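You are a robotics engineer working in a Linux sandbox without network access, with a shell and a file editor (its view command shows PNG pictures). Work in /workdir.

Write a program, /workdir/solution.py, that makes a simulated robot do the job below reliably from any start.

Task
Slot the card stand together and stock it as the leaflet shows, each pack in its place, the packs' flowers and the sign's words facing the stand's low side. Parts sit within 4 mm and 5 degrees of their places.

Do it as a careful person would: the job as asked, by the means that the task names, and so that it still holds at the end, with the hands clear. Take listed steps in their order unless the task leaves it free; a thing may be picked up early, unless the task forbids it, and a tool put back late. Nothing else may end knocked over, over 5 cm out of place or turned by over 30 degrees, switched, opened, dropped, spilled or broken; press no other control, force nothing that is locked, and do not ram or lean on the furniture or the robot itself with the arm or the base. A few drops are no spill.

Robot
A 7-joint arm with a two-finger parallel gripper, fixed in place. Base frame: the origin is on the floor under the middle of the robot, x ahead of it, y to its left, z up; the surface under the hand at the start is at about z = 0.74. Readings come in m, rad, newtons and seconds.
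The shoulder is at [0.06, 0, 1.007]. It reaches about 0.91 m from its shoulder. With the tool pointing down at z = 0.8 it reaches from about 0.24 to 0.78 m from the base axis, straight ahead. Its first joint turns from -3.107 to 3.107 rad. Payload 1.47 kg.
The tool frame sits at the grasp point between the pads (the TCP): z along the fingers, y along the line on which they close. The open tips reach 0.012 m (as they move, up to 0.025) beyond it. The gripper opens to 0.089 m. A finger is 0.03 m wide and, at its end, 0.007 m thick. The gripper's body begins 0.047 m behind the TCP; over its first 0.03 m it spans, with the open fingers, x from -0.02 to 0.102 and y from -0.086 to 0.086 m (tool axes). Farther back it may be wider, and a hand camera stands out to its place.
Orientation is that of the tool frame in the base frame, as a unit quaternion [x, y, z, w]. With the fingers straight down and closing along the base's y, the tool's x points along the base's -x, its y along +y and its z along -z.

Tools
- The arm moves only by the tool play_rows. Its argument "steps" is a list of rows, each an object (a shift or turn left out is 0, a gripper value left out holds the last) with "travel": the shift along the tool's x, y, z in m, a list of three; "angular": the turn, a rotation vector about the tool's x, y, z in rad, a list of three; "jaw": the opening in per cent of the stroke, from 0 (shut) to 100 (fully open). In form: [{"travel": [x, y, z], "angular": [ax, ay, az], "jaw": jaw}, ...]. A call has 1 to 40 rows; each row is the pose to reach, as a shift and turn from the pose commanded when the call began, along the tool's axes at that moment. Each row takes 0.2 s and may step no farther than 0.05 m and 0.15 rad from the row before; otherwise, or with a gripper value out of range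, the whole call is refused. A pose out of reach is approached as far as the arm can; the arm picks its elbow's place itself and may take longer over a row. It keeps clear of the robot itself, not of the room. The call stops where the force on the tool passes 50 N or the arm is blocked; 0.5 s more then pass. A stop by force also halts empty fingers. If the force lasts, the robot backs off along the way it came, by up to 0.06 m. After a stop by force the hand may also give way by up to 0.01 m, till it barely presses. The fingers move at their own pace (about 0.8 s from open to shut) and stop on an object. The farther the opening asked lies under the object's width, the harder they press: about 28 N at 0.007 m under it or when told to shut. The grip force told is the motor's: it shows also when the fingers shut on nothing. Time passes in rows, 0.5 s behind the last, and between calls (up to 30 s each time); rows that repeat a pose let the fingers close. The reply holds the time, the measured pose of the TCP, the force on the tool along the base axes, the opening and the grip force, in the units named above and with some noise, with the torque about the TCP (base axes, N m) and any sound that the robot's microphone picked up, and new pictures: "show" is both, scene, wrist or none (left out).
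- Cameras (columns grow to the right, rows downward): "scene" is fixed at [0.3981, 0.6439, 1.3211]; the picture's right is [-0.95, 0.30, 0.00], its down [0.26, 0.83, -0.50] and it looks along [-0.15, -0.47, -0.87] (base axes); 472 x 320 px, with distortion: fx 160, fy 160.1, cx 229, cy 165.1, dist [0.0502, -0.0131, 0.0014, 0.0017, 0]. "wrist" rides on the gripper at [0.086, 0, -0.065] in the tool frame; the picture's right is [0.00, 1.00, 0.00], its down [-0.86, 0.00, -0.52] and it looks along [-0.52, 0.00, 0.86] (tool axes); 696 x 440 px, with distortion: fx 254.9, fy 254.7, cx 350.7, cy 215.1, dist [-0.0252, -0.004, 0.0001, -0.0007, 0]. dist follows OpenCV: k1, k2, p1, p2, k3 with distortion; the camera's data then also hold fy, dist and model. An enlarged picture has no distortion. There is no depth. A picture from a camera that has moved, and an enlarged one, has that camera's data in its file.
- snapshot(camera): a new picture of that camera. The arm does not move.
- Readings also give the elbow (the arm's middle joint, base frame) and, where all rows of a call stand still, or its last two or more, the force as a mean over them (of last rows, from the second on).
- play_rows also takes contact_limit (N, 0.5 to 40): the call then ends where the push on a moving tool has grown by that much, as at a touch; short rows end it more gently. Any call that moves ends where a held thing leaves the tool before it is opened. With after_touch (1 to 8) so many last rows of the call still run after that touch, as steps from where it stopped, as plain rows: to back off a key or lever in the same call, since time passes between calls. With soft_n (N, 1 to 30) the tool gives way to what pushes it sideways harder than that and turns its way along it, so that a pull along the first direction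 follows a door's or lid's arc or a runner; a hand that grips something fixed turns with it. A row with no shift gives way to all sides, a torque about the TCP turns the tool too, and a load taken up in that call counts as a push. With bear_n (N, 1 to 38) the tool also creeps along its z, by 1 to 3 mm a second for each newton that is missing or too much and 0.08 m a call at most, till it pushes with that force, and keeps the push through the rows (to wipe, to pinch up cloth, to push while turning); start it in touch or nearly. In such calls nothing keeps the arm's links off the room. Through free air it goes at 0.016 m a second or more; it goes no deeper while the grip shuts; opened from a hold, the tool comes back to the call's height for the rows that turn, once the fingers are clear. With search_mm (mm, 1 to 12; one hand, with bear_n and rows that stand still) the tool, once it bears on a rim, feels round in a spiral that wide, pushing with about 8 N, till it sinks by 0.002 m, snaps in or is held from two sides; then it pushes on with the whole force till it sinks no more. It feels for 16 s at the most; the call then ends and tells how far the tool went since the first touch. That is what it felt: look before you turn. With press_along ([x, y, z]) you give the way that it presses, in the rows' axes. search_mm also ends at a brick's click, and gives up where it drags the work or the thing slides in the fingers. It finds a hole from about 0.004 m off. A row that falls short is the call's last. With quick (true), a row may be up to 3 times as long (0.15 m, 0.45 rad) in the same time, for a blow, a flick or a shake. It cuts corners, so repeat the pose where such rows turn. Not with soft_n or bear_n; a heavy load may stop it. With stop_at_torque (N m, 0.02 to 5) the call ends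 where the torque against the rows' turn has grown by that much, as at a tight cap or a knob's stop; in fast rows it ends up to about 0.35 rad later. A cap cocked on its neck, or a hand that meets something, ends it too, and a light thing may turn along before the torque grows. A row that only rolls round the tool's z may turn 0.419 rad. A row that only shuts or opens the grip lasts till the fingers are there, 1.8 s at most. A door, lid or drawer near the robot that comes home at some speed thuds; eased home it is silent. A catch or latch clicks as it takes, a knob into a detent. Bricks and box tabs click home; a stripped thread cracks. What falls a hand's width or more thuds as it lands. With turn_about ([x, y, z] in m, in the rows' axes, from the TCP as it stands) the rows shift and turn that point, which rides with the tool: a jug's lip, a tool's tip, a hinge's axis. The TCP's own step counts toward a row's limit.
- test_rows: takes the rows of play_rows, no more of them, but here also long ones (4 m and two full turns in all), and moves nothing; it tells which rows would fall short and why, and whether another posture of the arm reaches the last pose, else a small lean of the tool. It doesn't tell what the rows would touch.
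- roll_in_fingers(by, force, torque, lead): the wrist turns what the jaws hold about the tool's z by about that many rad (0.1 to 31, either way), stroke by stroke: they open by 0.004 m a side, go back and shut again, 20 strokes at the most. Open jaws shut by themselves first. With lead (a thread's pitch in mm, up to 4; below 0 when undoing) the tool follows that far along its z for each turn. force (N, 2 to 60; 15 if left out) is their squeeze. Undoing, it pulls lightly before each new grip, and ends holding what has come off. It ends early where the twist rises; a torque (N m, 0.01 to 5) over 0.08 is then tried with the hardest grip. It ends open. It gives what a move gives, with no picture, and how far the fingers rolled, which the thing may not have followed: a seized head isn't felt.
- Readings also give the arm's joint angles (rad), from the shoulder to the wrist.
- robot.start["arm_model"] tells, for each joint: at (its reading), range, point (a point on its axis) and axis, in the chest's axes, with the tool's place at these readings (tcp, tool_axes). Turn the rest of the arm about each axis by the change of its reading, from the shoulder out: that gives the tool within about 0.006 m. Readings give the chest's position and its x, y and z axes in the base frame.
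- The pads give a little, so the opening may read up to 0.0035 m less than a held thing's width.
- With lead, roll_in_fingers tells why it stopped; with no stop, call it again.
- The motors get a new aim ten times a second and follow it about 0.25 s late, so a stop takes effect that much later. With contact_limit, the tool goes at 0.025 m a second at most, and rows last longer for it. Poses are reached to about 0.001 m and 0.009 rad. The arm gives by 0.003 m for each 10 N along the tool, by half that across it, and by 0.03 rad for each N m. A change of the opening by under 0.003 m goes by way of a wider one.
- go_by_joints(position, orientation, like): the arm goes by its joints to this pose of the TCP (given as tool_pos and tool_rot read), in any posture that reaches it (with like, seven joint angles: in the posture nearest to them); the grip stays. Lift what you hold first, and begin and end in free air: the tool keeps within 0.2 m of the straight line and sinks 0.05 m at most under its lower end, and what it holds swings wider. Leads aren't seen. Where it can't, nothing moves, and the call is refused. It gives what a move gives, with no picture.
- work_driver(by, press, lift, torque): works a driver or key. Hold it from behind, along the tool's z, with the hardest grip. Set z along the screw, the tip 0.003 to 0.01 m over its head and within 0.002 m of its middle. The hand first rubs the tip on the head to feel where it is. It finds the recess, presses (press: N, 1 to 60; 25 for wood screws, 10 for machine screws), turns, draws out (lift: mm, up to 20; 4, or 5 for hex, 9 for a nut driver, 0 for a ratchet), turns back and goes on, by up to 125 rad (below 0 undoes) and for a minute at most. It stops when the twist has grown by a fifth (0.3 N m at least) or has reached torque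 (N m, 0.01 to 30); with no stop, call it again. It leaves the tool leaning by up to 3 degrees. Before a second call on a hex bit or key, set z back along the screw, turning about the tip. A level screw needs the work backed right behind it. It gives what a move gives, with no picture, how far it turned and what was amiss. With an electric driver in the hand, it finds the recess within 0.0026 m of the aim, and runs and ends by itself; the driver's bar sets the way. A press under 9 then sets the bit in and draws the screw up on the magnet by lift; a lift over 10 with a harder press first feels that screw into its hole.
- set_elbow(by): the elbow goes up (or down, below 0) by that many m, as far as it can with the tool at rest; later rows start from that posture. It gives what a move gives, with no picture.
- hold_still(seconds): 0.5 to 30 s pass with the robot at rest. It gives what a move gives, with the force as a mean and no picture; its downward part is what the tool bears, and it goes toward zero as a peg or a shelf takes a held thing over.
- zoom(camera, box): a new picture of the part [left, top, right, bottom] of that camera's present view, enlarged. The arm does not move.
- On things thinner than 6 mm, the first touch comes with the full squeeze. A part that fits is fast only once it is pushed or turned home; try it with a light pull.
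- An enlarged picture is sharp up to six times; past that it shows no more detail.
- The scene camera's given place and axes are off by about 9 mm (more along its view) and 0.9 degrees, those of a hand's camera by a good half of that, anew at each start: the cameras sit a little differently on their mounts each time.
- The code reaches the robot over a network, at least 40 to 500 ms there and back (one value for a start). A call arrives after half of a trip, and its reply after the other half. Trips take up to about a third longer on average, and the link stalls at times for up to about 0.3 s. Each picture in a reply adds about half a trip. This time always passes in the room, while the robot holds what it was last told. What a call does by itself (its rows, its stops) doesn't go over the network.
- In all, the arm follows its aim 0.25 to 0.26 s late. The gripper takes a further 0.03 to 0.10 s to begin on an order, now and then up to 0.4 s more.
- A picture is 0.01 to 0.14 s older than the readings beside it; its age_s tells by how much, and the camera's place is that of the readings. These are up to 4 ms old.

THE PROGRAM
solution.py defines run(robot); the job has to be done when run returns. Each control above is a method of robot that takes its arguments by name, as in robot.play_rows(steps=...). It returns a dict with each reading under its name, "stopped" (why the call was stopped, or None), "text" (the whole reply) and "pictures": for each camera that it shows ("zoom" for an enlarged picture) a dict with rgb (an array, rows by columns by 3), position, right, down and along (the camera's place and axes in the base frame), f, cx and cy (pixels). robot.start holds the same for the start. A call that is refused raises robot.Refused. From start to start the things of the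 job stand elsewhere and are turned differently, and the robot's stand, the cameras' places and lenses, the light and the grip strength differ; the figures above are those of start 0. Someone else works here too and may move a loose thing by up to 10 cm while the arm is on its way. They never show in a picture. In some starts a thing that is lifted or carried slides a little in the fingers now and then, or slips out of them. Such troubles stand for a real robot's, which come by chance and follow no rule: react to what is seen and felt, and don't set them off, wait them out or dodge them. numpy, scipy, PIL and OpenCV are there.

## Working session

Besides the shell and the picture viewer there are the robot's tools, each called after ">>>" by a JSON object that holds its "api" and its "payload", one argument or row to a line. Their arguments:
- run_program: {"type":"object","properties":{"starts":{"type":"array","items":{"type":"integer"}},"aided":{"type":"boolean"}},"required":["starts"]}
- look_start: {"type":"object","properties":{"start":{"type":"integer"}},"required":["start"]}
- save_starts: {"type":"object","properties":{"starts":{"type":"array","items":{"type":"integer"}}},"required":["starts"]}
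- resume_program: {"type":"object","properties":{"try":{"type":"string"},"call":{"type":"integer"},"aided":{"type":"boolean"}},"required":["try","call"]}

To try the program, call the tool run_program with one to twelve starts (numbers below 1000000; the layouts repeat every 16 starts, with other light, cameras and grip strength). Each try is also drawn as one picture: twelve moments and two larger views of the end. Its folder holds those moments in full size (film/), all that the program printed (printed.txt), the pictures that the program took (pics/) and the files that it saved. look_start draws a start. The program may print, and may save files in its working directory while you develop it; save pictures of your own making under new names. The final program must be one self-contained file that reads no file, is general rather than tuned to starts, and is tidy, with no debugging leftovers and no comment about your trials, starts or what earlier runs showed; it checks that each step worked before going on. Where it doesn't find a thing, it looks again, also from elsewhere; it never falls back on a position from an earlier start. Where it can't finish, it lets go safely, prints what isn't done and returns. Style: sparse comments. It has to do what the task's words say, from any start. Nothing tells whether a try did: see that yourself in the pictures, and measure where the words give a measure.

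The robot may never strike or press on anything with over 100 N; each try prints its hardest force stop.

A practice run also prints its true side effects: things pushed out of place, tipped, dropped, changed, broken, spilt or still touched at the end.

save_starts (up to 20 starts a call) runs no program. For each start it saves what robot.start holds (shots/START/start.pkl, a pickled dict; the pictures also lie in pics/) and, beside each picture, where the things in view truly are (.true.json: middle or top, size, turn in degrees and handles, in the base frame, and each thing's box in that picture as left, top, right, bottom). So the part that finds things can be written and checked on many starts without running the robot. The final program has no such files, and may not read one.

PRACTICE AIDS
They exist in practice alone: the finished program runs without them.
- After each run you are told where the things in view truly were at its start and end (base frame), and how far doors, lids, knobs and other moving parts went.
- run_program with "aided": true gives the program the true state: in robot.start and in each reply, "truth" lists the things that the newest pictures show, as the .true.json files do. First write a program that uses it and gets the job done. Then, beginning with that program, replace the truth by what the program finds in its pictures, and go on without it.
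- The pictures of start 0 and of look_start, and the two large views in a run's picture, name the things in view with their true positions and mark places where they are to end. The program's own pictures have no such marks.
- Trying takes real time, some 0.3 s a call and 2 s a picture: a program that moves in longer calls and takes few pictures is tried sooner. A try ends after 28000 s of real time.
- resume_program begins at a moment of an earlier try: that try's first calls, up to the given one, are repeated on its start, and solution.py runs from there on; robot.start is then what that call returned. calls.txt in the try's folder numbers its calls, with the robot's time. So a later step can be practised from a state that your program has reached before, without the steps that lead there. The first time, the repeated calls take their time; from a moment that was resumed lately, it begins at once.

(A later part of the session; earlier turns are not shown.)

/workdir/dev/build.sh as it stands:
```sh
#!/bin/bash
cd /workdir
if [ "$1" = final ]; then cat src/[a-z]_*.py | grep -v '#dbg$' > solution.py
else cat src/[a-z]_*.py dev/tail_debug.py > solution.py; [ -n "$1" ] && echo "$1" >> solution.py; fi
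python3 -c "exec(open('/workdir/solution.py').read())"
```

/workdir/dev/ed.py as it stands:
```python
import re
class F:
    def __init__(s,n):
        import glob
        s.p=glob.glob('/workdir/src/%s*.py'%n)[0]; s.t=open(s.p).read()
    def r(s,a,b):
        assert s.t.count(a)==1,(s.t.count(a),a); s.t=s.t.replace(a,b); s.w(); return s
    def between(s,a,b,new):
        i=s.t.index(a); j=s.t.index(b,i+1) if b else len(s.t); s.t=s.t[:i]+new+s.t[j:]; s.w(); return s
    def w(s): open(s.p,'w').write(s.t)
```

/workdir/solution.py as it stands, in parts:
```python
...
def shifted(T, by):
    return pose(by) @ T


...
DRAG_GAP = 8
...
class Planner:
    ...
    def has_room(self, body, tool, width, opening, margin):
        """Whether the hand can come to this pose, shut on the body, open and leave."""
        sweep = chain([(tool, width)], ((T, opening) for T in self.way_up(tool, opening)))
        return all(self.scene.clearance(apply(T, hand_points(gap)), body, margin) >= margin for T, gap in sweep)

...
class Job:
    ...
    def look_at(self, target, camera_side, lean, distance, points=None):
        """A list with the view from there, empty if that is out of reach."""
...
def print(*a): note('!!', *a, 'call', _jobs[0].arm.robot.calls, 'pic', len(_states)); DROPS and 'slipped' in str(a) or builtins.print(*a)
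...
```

```bash
cd /workdir && kill -- -$(cat /tmp/bash_jobs.1000/abe709492641/pid); pkill -f /tmp/s3.py; dev/build.sh final; cat > dev/tidy.py <<'E'
import ast,re,collections
src=open('/workdir/solution.py').read(); t=ast.parse(src)
words=collections.Counter(re.findall(r'[A-Za-z_]\w*',src))
for n in ast.walk(t):
    if isinstance(n,(ast.FunctionDef,ast.ClassDef)) and words[n.name]<2 and n.name not in('run',): print('unused',n.name)
    if isinstance(n,(ast.Import,ast.ImportFrom)):
        for a in n.names:
            if words[(a.asname or a.name)]<2: print('unused import',a.name)
    if isinstance(n,ast.Attribute) and isinstance(n.ctx,ast.Store) and not any(isinstance(m,ast.Attribute) and m.attr==n.attr and isinstance(m.ctx,ast.Load) for m in ast.walk(t)): print('attr',n.attr)
    if isinstance(n,(ast.FunctionDef,ast.Module)):
        st={m.id for m in ast.walk(n) if isinstance(m,ast.Name) and isinstance(m.ctx,ast.Store)}|({a.arg for a in n.args.args} if hasattr(n,'args') else set())
        ld={m.id for m in ast.walk(n) if isinstance(m,ast.Name) and isinstance(m.ctx,ast.Load)}
        if st-ld-{'_','self'}: print('unread',getattr(n,'name','module'),st-ld-{'_','self'})
import builtins
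defined={m.id for m in ast.walk(t) if isinstance(m,ast.Name) and isinstance(m.ctx,ast.Store)}|{m.arg for m in ast.walk(t) if isinstance(m,ast.arg)}|{m.name for m in ast.walk(t) if isinstance(m,(ast.FunctionDef,ast.ClassDef,ast.ExceptHandler))}|{m.asname or m.name for m in ast.walk(t) if isinstance(m,ast.alias)}|set(dir(builtins))
print('undefined',{m.id for m in ast.walk(t) if isinstance(m,ast.Name)}-defined)
for i,l in enumerate(src.split('\n'),1):
    if len(l)>120: print(i,len(l),l.strip())
print(len(src.split('\n')),'lines')
E
python3 dev/tidy.py; sed -n 1,130p src/a_geom.py
```

```text
unread module {'makes_way_for', 'halt', 'CELL', 'tip', 'drop', 'drags', 'part', 'bow', 'last_rest', 'MARGIN', 'used_spots'}
undefined set()
1579 125 if all(self.has_room(body, shifted(T, by), DRAG_GAP, DRAG_GAP, 2) for by in [0 * Z, *way[::3]])
1681 121 for view in self.look_at(eyes[k] - distance * Z, np.copysign(1, facing[k]) * sides[k], 10, distance, points):
2143 lines
"""Slots the card stand together and stocks it, in the leaflet's order.

Parts are found and measured by fitting their edge models to hand camera pictures.
Lengths are in mm. Stand axes: x from the low side to the back, y to the left, z up.
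"""
from copy import copy
from dataclasses import dataclass, field, replace
from functools import lru_cache, partial
from itertools import chain, islice, product

import cv2
import numpy as np
from scipy.optimize import least_squares, linear_sum_assignment
from scipy.spatial.transform import Rotation

X, Y, Z = np.eye(3)


# ---------------------------------------------------------------- poses

def pose(at=(0, 0, 0), turn=(0, 0, 0)):
    T = np.eye(4)
    T[:3, :3] = cv2.Rodrigues(np.array(turn, float))[0]
    T[:3, 3] = at
    return T


def frame(at, x, y, z):
    return pose(at, Rotation.from_matrix(np.column_stack([x, y, z])).as_rotvec())


def inverse(T):
    return np.linalg.inv(T)


def apply(T, points):
    return points @ T[:3, :3].T + T[:3, 3]


def turn_of(T):
    return Rotation.from_matrix(T[:3, :3]).as_rotvec()


def yaw_of(T):
    return np.arctan2(T[1, 0] - T[0, 1], T[0, 0] + T[1, 1])


def shifted(T, by):
    return pose(by) @ T


def norm(v):
    return np.linalg.norm(v, axis=-1)


def unit(v):
    return v / np.maximum(norm(v), 1e-9)[..., None]


def wrap(angle):
    return (angle + np.pi) % (2 * np.pi) - np.pi


def apart(A, B):
    return norm(A[:3, 3] - B[:3, 3]), norm(turn_of(inverse(A) @ B))


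def angle_between(a, b):
    return np.arccos(np.clip(a @ b, -1, 1))


def turning(a, b):
    """The shortest turn that takes one direction to the other."""
    axis = np.cross(a, b)
    return pose(turn=unit(axis if norm(axis) > 1e-6 else np.cross(a, (1, 1e-3, 0))) * angle_between(a, b))


def between(A, B, share):
    way = inverse(A) @ B
    return A @ pose(way[:3, 3] * share, turn_of(way) * share)


HALF_TURN = pose(turn=np.pi * Z)
FLIPS = [pose(), HALF_TURN, pose(turn=np.pi * X), pose(turn=np.pi * Y)]


# ---------------------------------------------------------------- the kit

class Shape:
    """A flat part: an outline with holes, drawn in two axes and extruded along the third."""

    MARGIN = 30

    def __init__(self, name, axes, span, outline, holes=(), symmetric=True):
        self.name, self.symmetric, self.span = name, symmetric, span
        self.basis = np.array([{'x': X, 'y': Y, 'z': Z}[a] for a in axes])
        self.loops = [np.array(outline, float)] + [np.array(h[::-1], float) for h in holes]
        self.low = np.append(self.loops[0].min(0), span[0])
        self.high = np.append(self.loops[0].max(0), span[1])
        self.corners = np.array([[*p, s] for p in outline for s in span]) @ self.basis
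        self.middle = (self.low + self.high) / 2 @ self.basis
        self.size = (self.high - self.low) @ self.basis
        self.radius = norm(self.size) / 2
        self._make_distance_map()
        self._make_edge_points()

    def _make_distance_map(self):
        self.origin, self.grid = self.low[:2] - self.MARGIN, 4 if self.radius < 300 else 2
        columns, rows = ((self.high[:2] + self.MARGIN - self.origin) * self.grid).astype(int)
        solid = np.zeros((rows, columns), np.uint8)
        cv2.fillPoly(solid, [np.round((p - self.origin) * self.grid).astype(np.int32)
                             for p in self.loops], 1)
        self.map = (cv2.distanceTransform(1 - solid, cv2.DIST_L2, 5)
                    - cv2.distanceTransform(solid, cv2.DIST_L2, 5) + solid) / self.grid
        moments = cv2.moments(solid)
        balance = np.array([moments['m10'], moments['m01']]) / moments['m00'] / self.grid + self.origin
        self.centroid = np.append(balance, np.mean(self.span)) @ self.basis

    def _make_edge_points(self):
        edges = []
        for loop in self.loops:
            ring = np.column_stack([loop, np.zeros(len(loop))])
            ahead = np.roll(ring, -1, 0)
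            outward = np.cross(unit(ahead - ring), Z)
            for a, b, n, before in zip(ring, ahead, outward, np.roll(outward, 1, 0)):
                for level, face in zip(self.span, (-Z, Z)):
                    edges.append((a + level * Z, b + level * Z, n, face, loop is self.loops[0]))
                if np.cross(before, n)[2] > 0:
                    edges.append((a + self.span[0] * Z, a + self.span[1] * Z, before, n,
                                  loop is self.loops[0]))
```

```bash
cd /workdir && python3 - <<'E'
exec(open('dev/ed.py').read())
f=F('f')
f.r("""                roomy = next((T for T in presses
                              if all(self.has_room(body, shifted(T, by), DRAG_GAP, DRAG_GAP, 2) for by in [0 * Z, *way[::3]])
""","""                stops = [0 * Z, *way[::3]]
                roomy = next((T for T in presses
                              if all(self.has_room(body, shifted(T, by), DRAG_GAP, DRAG_GAP, 2) for by in stops)
""")
g=F('g')
g.r("""            merits[k] = -np.inf
            for view in self.look_at(eyes[k] - distance * Z, np.copysign(1, facing[k]) * sides[k], 10, distance, points):
""","""            merits[k], camera_side = -np.inf, np.copysign(1, facing[k]) * sides[k]
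            for view in self.look_at(eyes[k] - distance * Z, camera_side, 10, distance, points):
""")
E
dev/build.sh final; python3 dev/tidy.py; cp solution.py dev/final_v1.py
```

```text
unread module {'halt', 'CELL', 'used_spots', 'tip', 'makes_way_for', 'part', 'last_rest', 'drags', 'bow', 'MARGIN', 'drop'}
undefined set()
2144 lines
```

>>> {"api": "run_program", "payload": {
  "starts": [400,403,404,405,406,409,410,411,412,413]
}}

```text
start 400: the program ran to its end; ended at 731 s after 342 calls; force stops 0; side effects: none; picture: runs/031_start400/film.png
truly, at the start (base frame, m): stepped side middle [0.571, 0.313, 0.819], turned 45.0 degrees; stepped side middle [0.603, 0.281, 0.819], turned -135.0 degrees; low panel middle [0.226, 0.58, 0.782], turned -45.0 degrees; tall panel middle [0.252, 0.606, 0.797], turned -45.0 degrees; tall panel middle [0.279, 0.632, 0.797], turned -45.0 degrees; tall panel middle [0.305, 0.658, 0.797], turned -45.0 degrees; stand shelf middle [0.189, 0.542, 0.761], turned -44.0 degrees; divider middle [0.429, 0.174, 0.782], turned 45.0 degrees; stand shelf middle [0.156, 0.51, 0.761], turned -47.0 degrees; divider middle [0.46, 0.142, 0.782], turned 45.0 degrees; stand shelf middle [0.124, 0.477, 0.761], turned -44.0 degrees; divider middle [0.492, 0.11, 0.782], turned 45.0 degrees; pink card pack middle [0.721, 0.159, 0.804], turned -45.0 degrees; green card pack middle [0.692, 0.265, 0.804], turned -45.0 degrees; yellow card pack middle [0.682, 0.12, 0.804], turned -45.0 degrees; blue card pack middle [0.759, 0.198, 0.804], turned -45.0 degrees
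truly, at the end (base frame, m): stepped side middle [0.356, 0.432, 0.82], turned 45.0 degrees; stepped side middle [0.475, 0.314, 0.82], turned 45.0 degrees; low panel middle [0.226, 0.58, 0.782], turned -45.0 degrees; tall panel middle [0.407, 0.364, 0.816], turned -45.0 degrees; tall panel middle [0.474, 0.487, 0.766], turned 131.0 degrees; tall panel middle [0.269, 0.364, 0.794], turned -45.0 degrees; stand shelf middle [0.435, 0.392, 0.859], turned -45.0 degrees; divider middle [0.429, 0.174, 0.782], turned 45.0 degrees; stand shelf middle [0.416, 0.373, 0.829], turned -45.0 degrees; divider middle [0.46, 0.142, 0.782], turned 45.0 degrees; stand shelf middle [0.398, 0.355, 0.799], turned -45.0 degrees; divider middle [0.492, 0.11, 0.782], turned 45.0 degrees; pink card pack middle [0.721, 0.159, 0.804], turned -45.0 degrees; green card pack middle [0.692, 0.265, 0.804], turned -45.0 degrees; yellow card pack middle [0.682, 0.12, 0.804], turned -45.0 degrees; blue card pack middle [0.759, 0.198, 0.804], turned -45.0 degrees
middle tall panel: it slipped out of the fingers
middle tall panel: it has slid in the fingers
middle tall panel: it does not go into the rack
middle tall panel: it does not go into the rack
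middle tall panel: it does not go into the rack
middle tall panel: it slipped out of the fingers
middle tall panel: the hand cannot get hold of it
middle tall panel: the hand cannot get hold of it
middle tall panel: the hand cannot get hold of it
Stopped: the middle tall panel could not be put in its place.
Not done: middle tall panel, back tall panel, low panel, front divider, middle divider, back divider, pink pack, green pack, yellow pack, blue pack, purple pack, orange pack, sign.

start 403: the program ran to its end; ended at 1156 s after 608 calls; force stops 0; side effects: none; picture: runs/031_start403/film.png
truly, at the start (base frame, m): stepped side middle [0.535, 0.349, 0.819], turned 45.0 degrees; stepped side middle [0.568, 0.316, 0.819], turned -135.0 degrees; low panel middle [0.191, 0.615, 0.782], turned -45.0 degrees; tall panel middle [0.217, 0.641, 0.797], turned -45.0 degrees; tall panel middle [0.243, 0.668, 0.797], turned -45.0 degrees; tall panel middle [0.269, 0.694, 0.797], turned -45.0 degrees; stand shelf middle [0.153, 0.578, 0.761], turned -44.0 degrees; divider middle [0.393, 0.209, 0.782], turned 45.0 degrees; stand shelf middle [0.121, 0.545, 0.761], turned -47.0 degrees; divider middle [0.425, 0.177, 0.782], turned 45.0 degrees; stand shelf middle [0.088, 0.513, 0.761], turned -44.0 degrees; divider middle [0.457, 0.146, 0.782], turned 45.0 degrees; pink card pack middle [0.685, 0.194, 0.804], turned -45.0 degrees; green card pack middle [0.657, 0.301, 0.804], turned -45.0 degrees; yellow card pack middle [0.646, 0.156, 0.804], turned -45.0 degrees; blue card pack middle [0.724, 0.233, 0.804], turned -45.0 degrees
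truly, at the end (base frame, m): stepped side middle [0.321, 0.468, 0.82], turned 45.0 degrees; stepped side middle [0.439, 0.349, 0.82], turned 45.0 degrees; low panel middle [0.353, 0.381, 0.801], turned -45.0 degrees; tall panel middle [0.371, 0.399, 0.816], turned -45.0 degrees; tall panel middle [0.389, 0.418, 0.846], turned -45.0 degrees; tall panel middle [0.408, 0.436, 0.876], turned -45.0 degrees; stand shelf middle [0.399, 0.427, 0.859], turned -45.0 degrees; stand shelf middle [0.38, 0.409, 0.829], turned -45.0 degrees; divider middle [0.38, 0.409, 0.854], turned 45.0 degrees; stand shelf middle [0.362, 0.391, 0.799], turned -45.0 degrees; divider middle [0.399, 0.427, 0.885], turned 45.0 degrees; pink card pack middle [0.334, 0.419, 0.856], turned -46.0 degrees; green card pack middle [0.391, 0.361, 0.856], turned -46.0 degrees; yellow card pack middle [0.351, 0.438, 0.886], turned -45.0 degrees; blue card pack middle [0.41, 0.379, 0.886], turned -45.0 degrees; purple card pack middle [0.371, 0.456, 0.916], turned -45.0 degrees
left side: it has slid in the fingers
back shelf: it slipped out of the fingers
middle divider: it has slid in the fingers
middle divider: it has slid in the fingers
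The stand is built and stocked.

start 404: the program ran to its end; ended at 919 s after 476 calls; force stops 0; side effects: none; picture: runs/031_start404/film.png
truly, at the start (base frame, m): stepped side middle [0.606, 0.207, 0.819], turned 45.0 degrees; stepped side middle [0.639, 0.175, 0.819], turned -135.0 degrees; low panel middle [0.262, 0.474, 0.782], turned -45.0 degrees; tall panel middle [0.288, 0.5, 0.797], turned -45.0 degrees; tall panel middle [0.314, 0.526, 0.797], turned -45.0 degrees; tall panel middle [0.34, 0.552, 0.797], turned -45.0 degrees; stand shelf middle [0.224, 0.436, 0.761], turned -44.0 degrees; divider middle [0.464, 0.068, 0.782], turned 45.0 degrees; stand shelf middle [0.192, 0.404, 0.761], turned -47.0 degrees; divider middle [0.496, 0.036, 0.782], turned 45.0 degrees; stand shelf middle [0.159, 0.371, 0.761], turned -44.0 degrees; divider middle [0.528, 0.004, 0.782], turned 45.0 degrees; pink card pack middle [0.756, 0.053, 0.804], turned -45.0 degrees; green card pack middle [0.728, 0.159, 0.804], turned -45.0 degrees; yellow card pack middle [0.717, 0.014, 0.804], turned -45.0 degrees; blue card pack middle [0.795, 0.092, 0.804], turned -45.0 degrees
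truly, at the end (base frame, m): stepped side middle [0.392, 0.327, 0.82], turned 45.0 degrees; stepped side middle [0.51, 0.207, 0.82], turned 45.0 degrees; low panel middle [0.423, 0.239, 0.801], turned -45.0 degrees; tall panel middle [0.441, 0.257, 0.816], turned -45.0 degrees; tall panel middle [0.46, 0.276, 0.846], turned -45.0 degrees; tall panel middle [0.478, 0.294, 0.876], turned -45.0 degrees; divider middle [0.469, 0.285, 0.884], turned 44.0 degrees; pink card pack middle [0.405, 0.277, 0.856], turned -45.0 degrees; green card pack middle [0.461, 0.219, 0.856], turned -45.0 degrees; yellow card pack middle [0.423, 0.296, 0.886], turned -45.0 degrees; blue card pack middle [0.48, 0.238, 0.886], turned -45.0 degrees; purple card pack middle [0.44, 0.315, 0.916], turned -46.0 degrees; orange card pack middle [0.499, 0.257, 0.916], turned -45.0 degrees; stand sign middle [0.402, 0.218, 0.776], turned -45.0 degrees; card stand leaflet middle [0.705, 0.445, 0.873], turned -51.0 degrees; card stand work board middle [0.447, 0.263, 0.755], turned -45.0 degrees
The stand is built and stocked.

start 405: the program ran to its end; ended at 1062 s after 571 calls; force stops 0; side effects: none; picture: runs/031_start405/film.png
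truly, at the start (base frame, m): stepped side middle [0.571, 0.243, 0.819], turned 45.0 degrees; stepped side middle [0.603, 0.21, 0.819], turned -135.0 degrees; low panel middle [0.226, 0.509, 0.782], turned -45.0 degrees; tall panel middle [0.252, 0.535, 0.797], turned -45.0 degrees; tall panel middle [0.279, 0.561, 0.797], turned -45.0 degrees; tall panel middle [0.305, 0.588, 0.797], turned -45.0 degrees; stand shelf middle [0.189, 0.472, 0.761], turned -44.0 degrees; divider middle [0.429, 0.103, 0.782], turned 45.0 degrees; stand shelf middle [0.156, 0.439, 0.761], turned -47.0 degrees; divider middle [0.46, 0.071, 0.782], turned 45.0 degrees; stand shelf middle [0.124, 0.407, 0.761], turned -44.0 degrees; divider middle [0.492, 0.04, 0.782], turned 45.0 degrees; pink card pack middle [0.721, 0.088, 0.804], turned -45.0 degrees; green card pack middle [0.692, 0.194, 0.804], turned -45.0 degrees; yellow card pack middle [0.682, 0.049, 0.804], turned -45.0 degrees; blue card pack middle [0.759, 0.127, 0.804], turned -45.0 degrees
truly, at the end (base frame, m): stepped side middle [0.356, 0.361, 0.82], turned 45.0 degrees; stepped side middle [0.475, 0.243, 0.82], turned 45.0 degrees; low panel middle [0.388, 0.275, 0.801], turned -45.0 degrees; tall panel middle [0.407, 0.293, 0.816], turned -45.0 degrees; tall panel middle [0.425, 0.311, 0.846], turned -45.0 degrees; tall panel middle [0.443, 0.33, 0.876], turned -45.0 degrees; divider middle [0.434, 0.32, 0.884], turned 45.0 degrees; pink card pack middle [0.369, 0.314, 0.856], turned -44.0 degrees; green card pack middle [0.427, 0.253, 0.856], turned -45.0 degrees; yellow card pack middle [0.388, 0.331, 0.886], turned -44.0 degrees; blue card pack middle [0.445, 0.273, 0.886], turned -45.0 degrees; purple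 card pack middle [0.406, 0.349, 0.916], turned -45.0 degrees; orange card pack middle [0.463, 0.292, 0.916], turned -45.0 degrees; card stand work board middle [0.412, 0.298, 0.755], turned -45.0 degrees; stand foot middle [0.409, 0.295, 0.758], turned -45.0 degrees; card stand leaflet middle [0.615, 0.567, 0.873], turned -35.0 degrees
back shelf: it has slid in the fingers
green pack: it has slid in the fingers
sign: it has slid in the fingers
The stand is built and stocked.

start 406: the program ran to its end; ended at 958 s after 497 calls; force stops 0; side effects: none; picture: runs/031_start406/film.png
truly, at the start (base frame, m): stepped side middle [0.571, 0.384, 0.819], turned 45.0 degrees; stepped side middle [0.603, 0.351, 0.819], turned -135.0 degrees; low panel middle [0.226, 0.651, 0.782], turned -45.0 degrees; tall panel middle [0.252, 0.677, 0.797], turned -45.0 degrees; tall panel middle [0.279, 0.703, 0.797], turned -45.0 degrees; tall panel middle [0.305, 0.729, 0.797], turned -45.0 degrees; stand shelf middle [0.189, 0.613, 0.761], turned -44.0 degrees; divider middle [0.429, 0.245, 0.782], turned 45.0 degrees; stand shelf middle [0.156, 0.581, 0.761], turned -47.0 degrees; divider middle [0.46, 0.213, 0.782], turned 45.0 degrees; stand shelf middle [0.124, 0.548, 0.761], turned -44.0 degrees; divider middle [0.492, 0.181, 0.782], turned 45.0 degrees; pink card pack middle [0.721, 0.23, 0.804], turned -45.0 degrees; green card pack middle [0.692, 0.336, 0.804], turned -45.0 degrees; yellow card pack middle [0.682, 0.191, 0.804], turned -45.0 degrees; blue card pack middle [0.759, 0.269, 0.804], turned -45.0 degrees
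truly, at the end (base frame, m): stepped side middle [0.356, 0.503, 0.82], turned 45.0 degrees; stepped side middle [0.475, 0.384, 0.82], turned 45.0 degrees; low panel middle [0.387, 0.416, 0.801], turned -45.0 degrees; tall panel middle [0.406, 0.434, 0.816], turned -45.0 degrees; tall panel middle [0.424, 0.453, 0.846], turned -45.0 degrees; tall panel middle [0.442, 0.471, 0.876], turned -45.0 degrees; stand shelf middle [0.433, 0.462, 0.859], turned -45.0 degrees; stand shelf middle [0.415, 0.444, 0.829], turned -45.0 degrees; stand shelf middle [0.397, 0.425, 0.799], turned -45.0 degrees; pink card pack middle [0.368, 0.453, 0.856], turned -46.0 degrees; green card pack middle [0.426, 0.397, 0.856], turned -45.0 degrees; yellow card pack middle [0.387, 0.474, 0.886], turned -45.0 degrees; blue card pack middle [0.446, 0.415, 0.886], turned -45.0 degrees; purple card pack middle [0.406, 0.491, 0.916], turned -45.0 degrees; orange card pack middle [0.462, 0.432, 0.916], turned -45.0 degrees; stand sign middle [0.366, 0.395, 0.776], turned -45.0 degrees
low panel: it has slid in the fingers
The stand is built and stocked.

start 409: the program ran to its end; ended at 826 s after 457 calls; force stops 0; side effects: none; picture: runs/031_start409/film.png
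truly, at the start (base frame, m): stepped side middle [0.606, 0.207, 0.819], turned 45.0 degrees; stepped side middle [0.639, 0.175, 0.819], turned -135.0 degrees; low panel middle [0.262, 0.474, 0.782], turned -45.0 degrees; tall panel middle [0.288, 0.5, 0.797], turned -45.0 degrees; tall panel middle [0.314, 0.526, 0.797], turned -45.0 degrees; tall panel middle [0.34, 0.552, 0.797], turned -45.0 degrees; stand shelf middle [0.224, 0.436, 0.761], turned -44.0 degrees; divider middle [0.464, 0.068, 0.782], turned 45.0 degrees; stand shelf middle [0.192, 0.404, 0.761], turned -47.0 degrees; divider middle [0.496, 0.036, 0.782], turned 45.0 degrees; stand shelf middle [0.159, 0.371, 0.761], turned -44.0 degrees; divider middle [0.528, 0.004, 0.782], turned 45.0 degrees; pink card pack middle [0.756, 0.053, 0.804], turned -45.0 degrees; green card pack middle [0.728, 0.159, 0.804], turned -45.0 degrees; yellow card pack middle [0.717, 0.014, 0.804], turned -45.0 degrees; blue card pack middle [0.795, 0.092, 0.804], turned -45.0 degrees
truly, at the end (base frame, m): stepped side middle [0.393, 0.327, 0.82], turned 45.0 degrees; stepped side middle [0.511, 0.207, 0.82], turned 45.0 degrees; low panel middle [0.424, 0.239, 0.802], turned -45.0 degrees; tall panel middle [0.442, 0.258, 0.816], turned -45.0 degrees; tall panel middle [0.461, 0.276, 0.846], turned -45.0 degrees; tall panel middle [0.479, 0.294, 0.876], turned -45.0 degrees; divider middle [0.47, 0.285, 0.884], turned 45.0 degrees; pink card pack middle [0.403, 0.276, 0.856], turned -45.0 degrees; green card pack middle [0.462, 0.219, 0.856], turned -45.0 degrees; yellow card pack middle [0.424, 0.296, 0.886], turned -45.0 degrees; blue card pack middle [0.481, 0.237, 0.886], turned -45.0 degrees; purple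 card pack middle [0.441, 0.313, 0.916], turned -45.0 degrees; orange card pack middle [0.498, 0.255, 0.916], turned -45.0 degrees; stand sign middle [0.403, 0.218, 0.776], turned -45.0 degrees; card stand leaflet middle [0.69, 0.425, 0.873], turned -49.0 degrees; card stand work board middle [0.447, 0.263, 0.755], turned -45.0 degrees
The stand is built and stocked.

start 410: the program ran to its end; ended at 842 s after 456 calls; force stops 0; side effects: none; picture: runs/031_start410/film.png
truly, at the start (base frame, m): stepped side middle [0.525, -0.232, 0.819], turned 0.0 degrees; stepped side middle [0.525, -0.278, 0.819], turned -180.0 degrees; low panel middle [0.47, 0.2, 0.782], turned -90.0 degrees; tall panel middle [0.507, 0.2, 0.797], turned -90.0 degrees; tall panel middle [0.544, 0.2, 0.797], turned -90.0 degrees; tall panel middle [0.581, 0.2, 0.797], turned -90.0 degrees; stand shelf middle [0.417, 0.2, 0.761], turned -89.0 degrees; divider middle [0.326, -0.23, 0.782], turned 0.0 degrees; stand shelf middle [0.371, 0.2, 0.761], turned -92.0 degrees; divider middle [0.326, -0.275, 0.782], turned 0.0 degrees; stand shelf middle [0.325, 0.2, 0.761], turned -89.0 degrees; divider middle [0.326, -0.32, 0.782], turned 0.0 degrees; pink card pack middle [0.522, -0.447, 0.804], turned -90.0 degrees; green card pack middle [0.577, -0.352, 0.804], turned -90.0 degrees; yellow card pack middle [0.467, -0.447, 0.804], turned -90.0 degrees; blue card pack middle [0.577, -0.447, 0.804], turned -90.0 degrees
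truly, at the end (base frame, m): stepped side middle [0.458, 0.004, 0.82], turned 0.0 degrees; stepped side middle [0.458, -0.164, 0.82], turned 0.0 degrees; low panel middle [0.419, -0.08, 0.801], turned -90.0 degrees; tall panel middle [0.445, -0.08, 0.816], turned -90.0 degrees; tall panel middle [0.471, -0.08, 0.846], turned -90.0 degrees; tall panel middle [0.497, -0.08, 0.876], turned -90.0 degrees; stand shelf middle [0.484, -0.08, 0.859], turned -90.0 degrees; stand shelf middle [0.458, -0.08, 0.829], turned -90.0 degrees; stand shelf middle [0.432, -0.08, 0.799], turned -90.0 degrees; divider middle [0.483, -0.08, 0.884], turned 0.0 degrees; pink card pack middle [0.433, -0.04, 0.856], turned -90.0 degrees; green card pack middle [0.432, -0.12, 0.856], turned -90.0 degrees; yellow card pack middle [0.458, -0.039, 0.886], turned -90.0 degrees; blue card pack middle [0.457, -0.122, 0.886], turned -90.0 degrees; purple card pack middle [0.484, -0.04, 0.916], turned -90.0 degrees; orange card pack middle [0.484, -0.122, 0.916], turned -90.0 degrees
The stand is built and stocked.

start 411: the program ran to its end; ended at 1314 s after 664 calls; force stops 0; side effects: none; picture: runs/031_start411/film.png
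truly, at the start (base frame, m): stepped side middle [0.525, -0.182, 0.819], turned 0.0 degrees; stepped side middle [0.525, -0.228, 0.819], turned -180.0 degrees; low panel middle [0.47, 0.25, 0.782], turned -90.0 degrees; tall panel middle [0.507, 0.25, 0.797], turned -90.0 degrees; tall panel middle [0.544, 0.25, 0.797], turned -90.0 degrees; tall panel middle [0.581, 0.25, 0.797], turned -90.0 degrees; stand shelf middle [0.417, 0.25, 0.761], turned -89.0 degrees; divider middle [0.326, -0.18, 0.782], turned 0.0 degrees; stand shelf middle [0.371, 0.25, 0.761], turned -92.0 degrees; divider middle [0.326, -0.225, 0.782], turned 0.0 degrees; stand shelf middle [0.325, 0.25, 0.761], turned -89.0 degrees; divider middle [0.326, -0.27, 0.782], turned 0.0 degrees; pink card pack middle [0.522, -0.397, 0.804], turned -90.0 degrees; green card pack middle [0.577, -0.302, 0.804], turned -90.0 degrees; yellow card pack middle [0.467, -0.397, 0.804], turned -90.0 degrees; blue card pack middle [0.577, -0.397, 0.804], turned -90.0 degrees
truly, at the end (base frame, m): stepped side middle [0.458, 0.053, 0.82], turned 1.0 degrees; stepped side middle [0.46, -0.115, 0.82], turned 1.0 degrees; low panel middle [0.42, -0.031, 0.801], turned -89.0 degrees; tall panel middle [0.446, -0.031, 0.816], turned -89.0 degrees; tall panel middle [0.472, -0.03, 0.846], turned -89.0 degrees; tall panel middle [0.498, -0.03, 0.876], turned -89.0 degrees; stand shelf middle [0.485, -0.031, 0.859], turned -89.0 degrees; stand shelf middle [0.459, -0.031, 0.829], turned -89.0 degrees; stand shelf middle [0.433, -0.032, 0.799], turned -89.0 degrees; divider middle [0.486, -0.031, 0.884], turned 1.0 degrees; pink card pack middle [0.432, 0.009, 0.856], turned -89.0 degrees; green card pack middle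 [0.434, -0.072, 0.856], turned -89.0 degrees; yellow card pack middle [0.459, 0.009, 0.886], turned -89.0 degrees; blue card pack middle [0.46, -0.072, 0.886], turned -89.0 degrees; purple card pack middle [0.483, 0.01, 0.916], turned -89.0 degrees; orange card pack middle [0.486, -0.073, 0.916], turned -89.0 degrees
middle shelf: it has slid in the fingers
middle divider: it has slid in the fingers
middle divider: it has slid in the fingers
green pack: it has slid in the fingers
orange pack: it has slid in the fingers
sign: it slipped out of the fingers
The stand is built and stocked.

start 412: the program ran to its end; ended at 1312 s after 684 calls; force stops 0; side effects: none; picture: runs/031_start412/film.png
truly, at the start (base frame, m): stepped side middle [0.641, 0.172, 0.819], turned 45.0 degrees; stepped side middle [0.674, 0.139, 0.819], turned -135.0 degrees; low panel middle [0.297, 0.438, 0.782], turned -45.0 degrees; tall panel middle [0.323, 0.465, 0.797], turned -45.0 degrees; tall panel middle [0.349, 0.491, 0.797], turned -45.0 degrees; tall panel middle [0.375, 0.517, 0.797], turned -45.0 degrees; stand shelf middle [0.26, 0.401, 0.761], turned -44.0 degrees; divider middle [0.499, 0.033, 0.782], turned 45.0 degrees; stand shelf middle [0.227, 0.368, 0.761], turned -47.0 degrees; divider middle [0.531, 0.001, 0.782], turned 45.0 degrees; stand shelf middle [0.194, 0.336, 0.761], turned -44.0 degrees; divider middle [0.563, -0.031, 0.782], turned 45.0 degrees; pink card pack middle [0.791, 0.018, 0.804], turned -45.0 degrees; green card pack middle [0.763, 0.124, 0.804], turned -45.0 degrees; yellow card pack middle [0.752, -0.021, 0.804], turned -45.0 degrees; blue card pack middle [0.83, 0.057, 0.804], turned -45.0 degrees
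truly, at the end (base frame, m): stepped side middle [0.427, 0.291, 0.82], turned 45.0 degrees; stepped side middle [0.545, 0.172, 0.82], turned 45.0 degrees; low panel middle [0.458, 0.204, 0.801], turned -45.0 degrees; tall panel middle [0.477, 0.222, 0.816], turned -45.0 degrees; tall panel middle [0.496, 0.241, 0.846], turned -45.0 degrees; tall panel middle [0.514, 0.259, 0.876], turned -45.0 degrees; divider middle [0.505, 0.25, 0.884], turned 45.0 degrees; pink card pack middle [0.44, 0.242, 0.856], turned -45.0 degrees; green card pack middle [0.497, 0.184, 0.856], turned -45.0 degrees; yellow card pack middle [0.459, 0.261, 0.886], turned -45.0 degrees; blue card pack middle [0.516, 0.203, 0.886], turned -45.0 degrees; purple card pack middle [0.477, 0.279, 0.916], turned -45.0 degrees; orange card pack middle [0.535, 0.221, 0.916], turned -45.0 degrees; stand sign middle [0.437, 0.183, 0.776], turned -45.0 degrees; card stand leaflet middle [0.746, 0.379, 0.873], turned -40.0 degrees; card stand work board middle [0.482, 0.228, 0.755], turned -45.0 degrees
front shelf: it has slid in the fingers
back divider: it slipped out of the fingers
green pack: it slipped out of the fingers
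yellow pack: it has slid in the fingers
The stand is built and stocked.

start 413: the program ran to its end; ended at 931 s after 458 calls; force stops 0; side effects: none; picture: runs/031_start413/film.png
truly, at the start (base frame, m): stepped side middle [0.571, 0.313, 0.819], turned 45.0 degrees; stepped side middle [0.603, 0.281, 0.819], turned -135.0 degrees; low panel middle [0.226, 0.58, 0.782], turned -45.0 degrees; tall panel middle [0.252, 0.606, 0.797], turned -45.0 degrees; tall panel middle [0.279, 0.632, 0.797], turned -45.0 degrees; tall panel middle [0.305, 0.658, 0.797], turned -45.0 degrees; stand shelf middle [0.189, 0.542, 0.761], turned -44.0 degrees; divider middle [0.429, 0.174, 0.782], turned 45.0 degrees; stand shelf middle [0.156, 0.51, 0.761], turned -47.0 degrees; divider middle [0.46, 0.142, 0.782], turned 45.0 degrees; stand shelf middle [0.124, 0.477, 0.761], turned -44.0 degrees; divider middle [0.492, 0.11, 0.782], turned 45.0 degrees; pink card pack middle [0.721, 0.159, 0.804], turned -45.0 degrees; green card pack middle [0.692, 0.265, 0.804], turned -45.0 degrees; yellow card pack middle [0.682, 0.12, 0.804], turned -45.0 degrees; blue card pack middle [0.759, 0.198, 0.804], turned -45.0 degrees
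truly, at the end (base frame, m): stepped side middle [0.357, 0.432, 0.82], turned 45.0 degrees; stepped side middle [0.475, 0.313, 0.82], turned 45.0 degrees; low panel middle [0.388, 0.345, 0.801], turned -45.0 degrees; tall panel middle [0.406, 0.364, 0.816], turned -45.0 degrees; tall panel middle [0.425, 0.382, 0.846], turned -45.0 degrees; tall panel middle [0.443, 0.4, 0.876], turned -45.0 degrees; divider middle [0.434, 0.391, 0.884], turned 45.0 degrees; pink card pack middle [0.369, 0.384, 0.856], turned -45.0 degrees; green card pack middle [0.427, 0.326, 0.856], turned -44.0 degrees; yellow card pack middle [0.388, 0.401, 0.886], turned -45.0 degrees; blue card pack middle [0.445, 0.344, 0.886], turned -45.0 degrees; purple card pack middle [0.406, 0.421, 0.916], turned -45.0 degrees; orange card pack middle [0.463, 0.362, 0.916], turned -45.0 degrees; stand sign middle [0.367, 0.324, 0.776], turned -45.0 degrees; card stand work board middle [0.412, 0.369, 0.755], turned -45.0 degrees; stand foot middle [0.41, 0.366, 0.758], turned -45.0 degrees
The stand is built and stocked.
```

```bash
cd /workdir && ls && ls runs | tail -15 && cmp solution.py dev/final_v1.py && echo same && wc -l src/*.py && ls runs/031_start400 runs/031_start403
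```

```text
d0
dev
pics
runs
shots
solution.py
src
start0
030_start227
030_start230
030_start251
030_start265
030_start297
031_start400
031_start403
031_start404
031_start405
031_start406
031_start409
031_start410
031_start411
031_start412
031_start413
same
   314 src/a_geom.py
   431 src/b_vision.py
   201 src/c_arm.py
    95 src/d_plan.py
   302 src/e_scene.py
   247 src/f_grasp.py
   579 src/g_job.py
  2169 total
runs/031_start400:
calls.txt
film
film.png
pics
printed.txt
solution.py

runs/031_start403:
calls.txt
film
film.png
pics
printed.txt
solution.py
```

```bash
cd /workdir && cat runs/031_start400/printed.txt; ls runs/031_start400/pics | wc -l; ls runs/031_start400/film
```

```text
middle tall panel: it slipped out of the fingers
middle tall panel: it has slid in the fingers
middle tall panel: it does not go into the rack
middle tall panel: it does not go into the rack
middle tall panel: it does not go into the rack
middle tall panel: it slipped out of the fingers
middle tall panel: the hand cannot get hold of it
middle tall panel: the hand cannot get hold of it
middle tall panel: the hand cannot get hold of it
Stopped: the middle tall panel could not be put in its place.
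Not done: middle tall panel, back tall panel, low panel, front divider, middle divider, back divider, pink pack, green pack, yellow pack, blue pack, purple pack, orange pack, sign.
210
00_0s.png
01_25s.png
02_53s.png
03_103s.png
04_139s.png
05_180s.png
06_238s.png
07_300s.png
08_374s.png
09_484s.png
10_600s.png
11_731s.png
```

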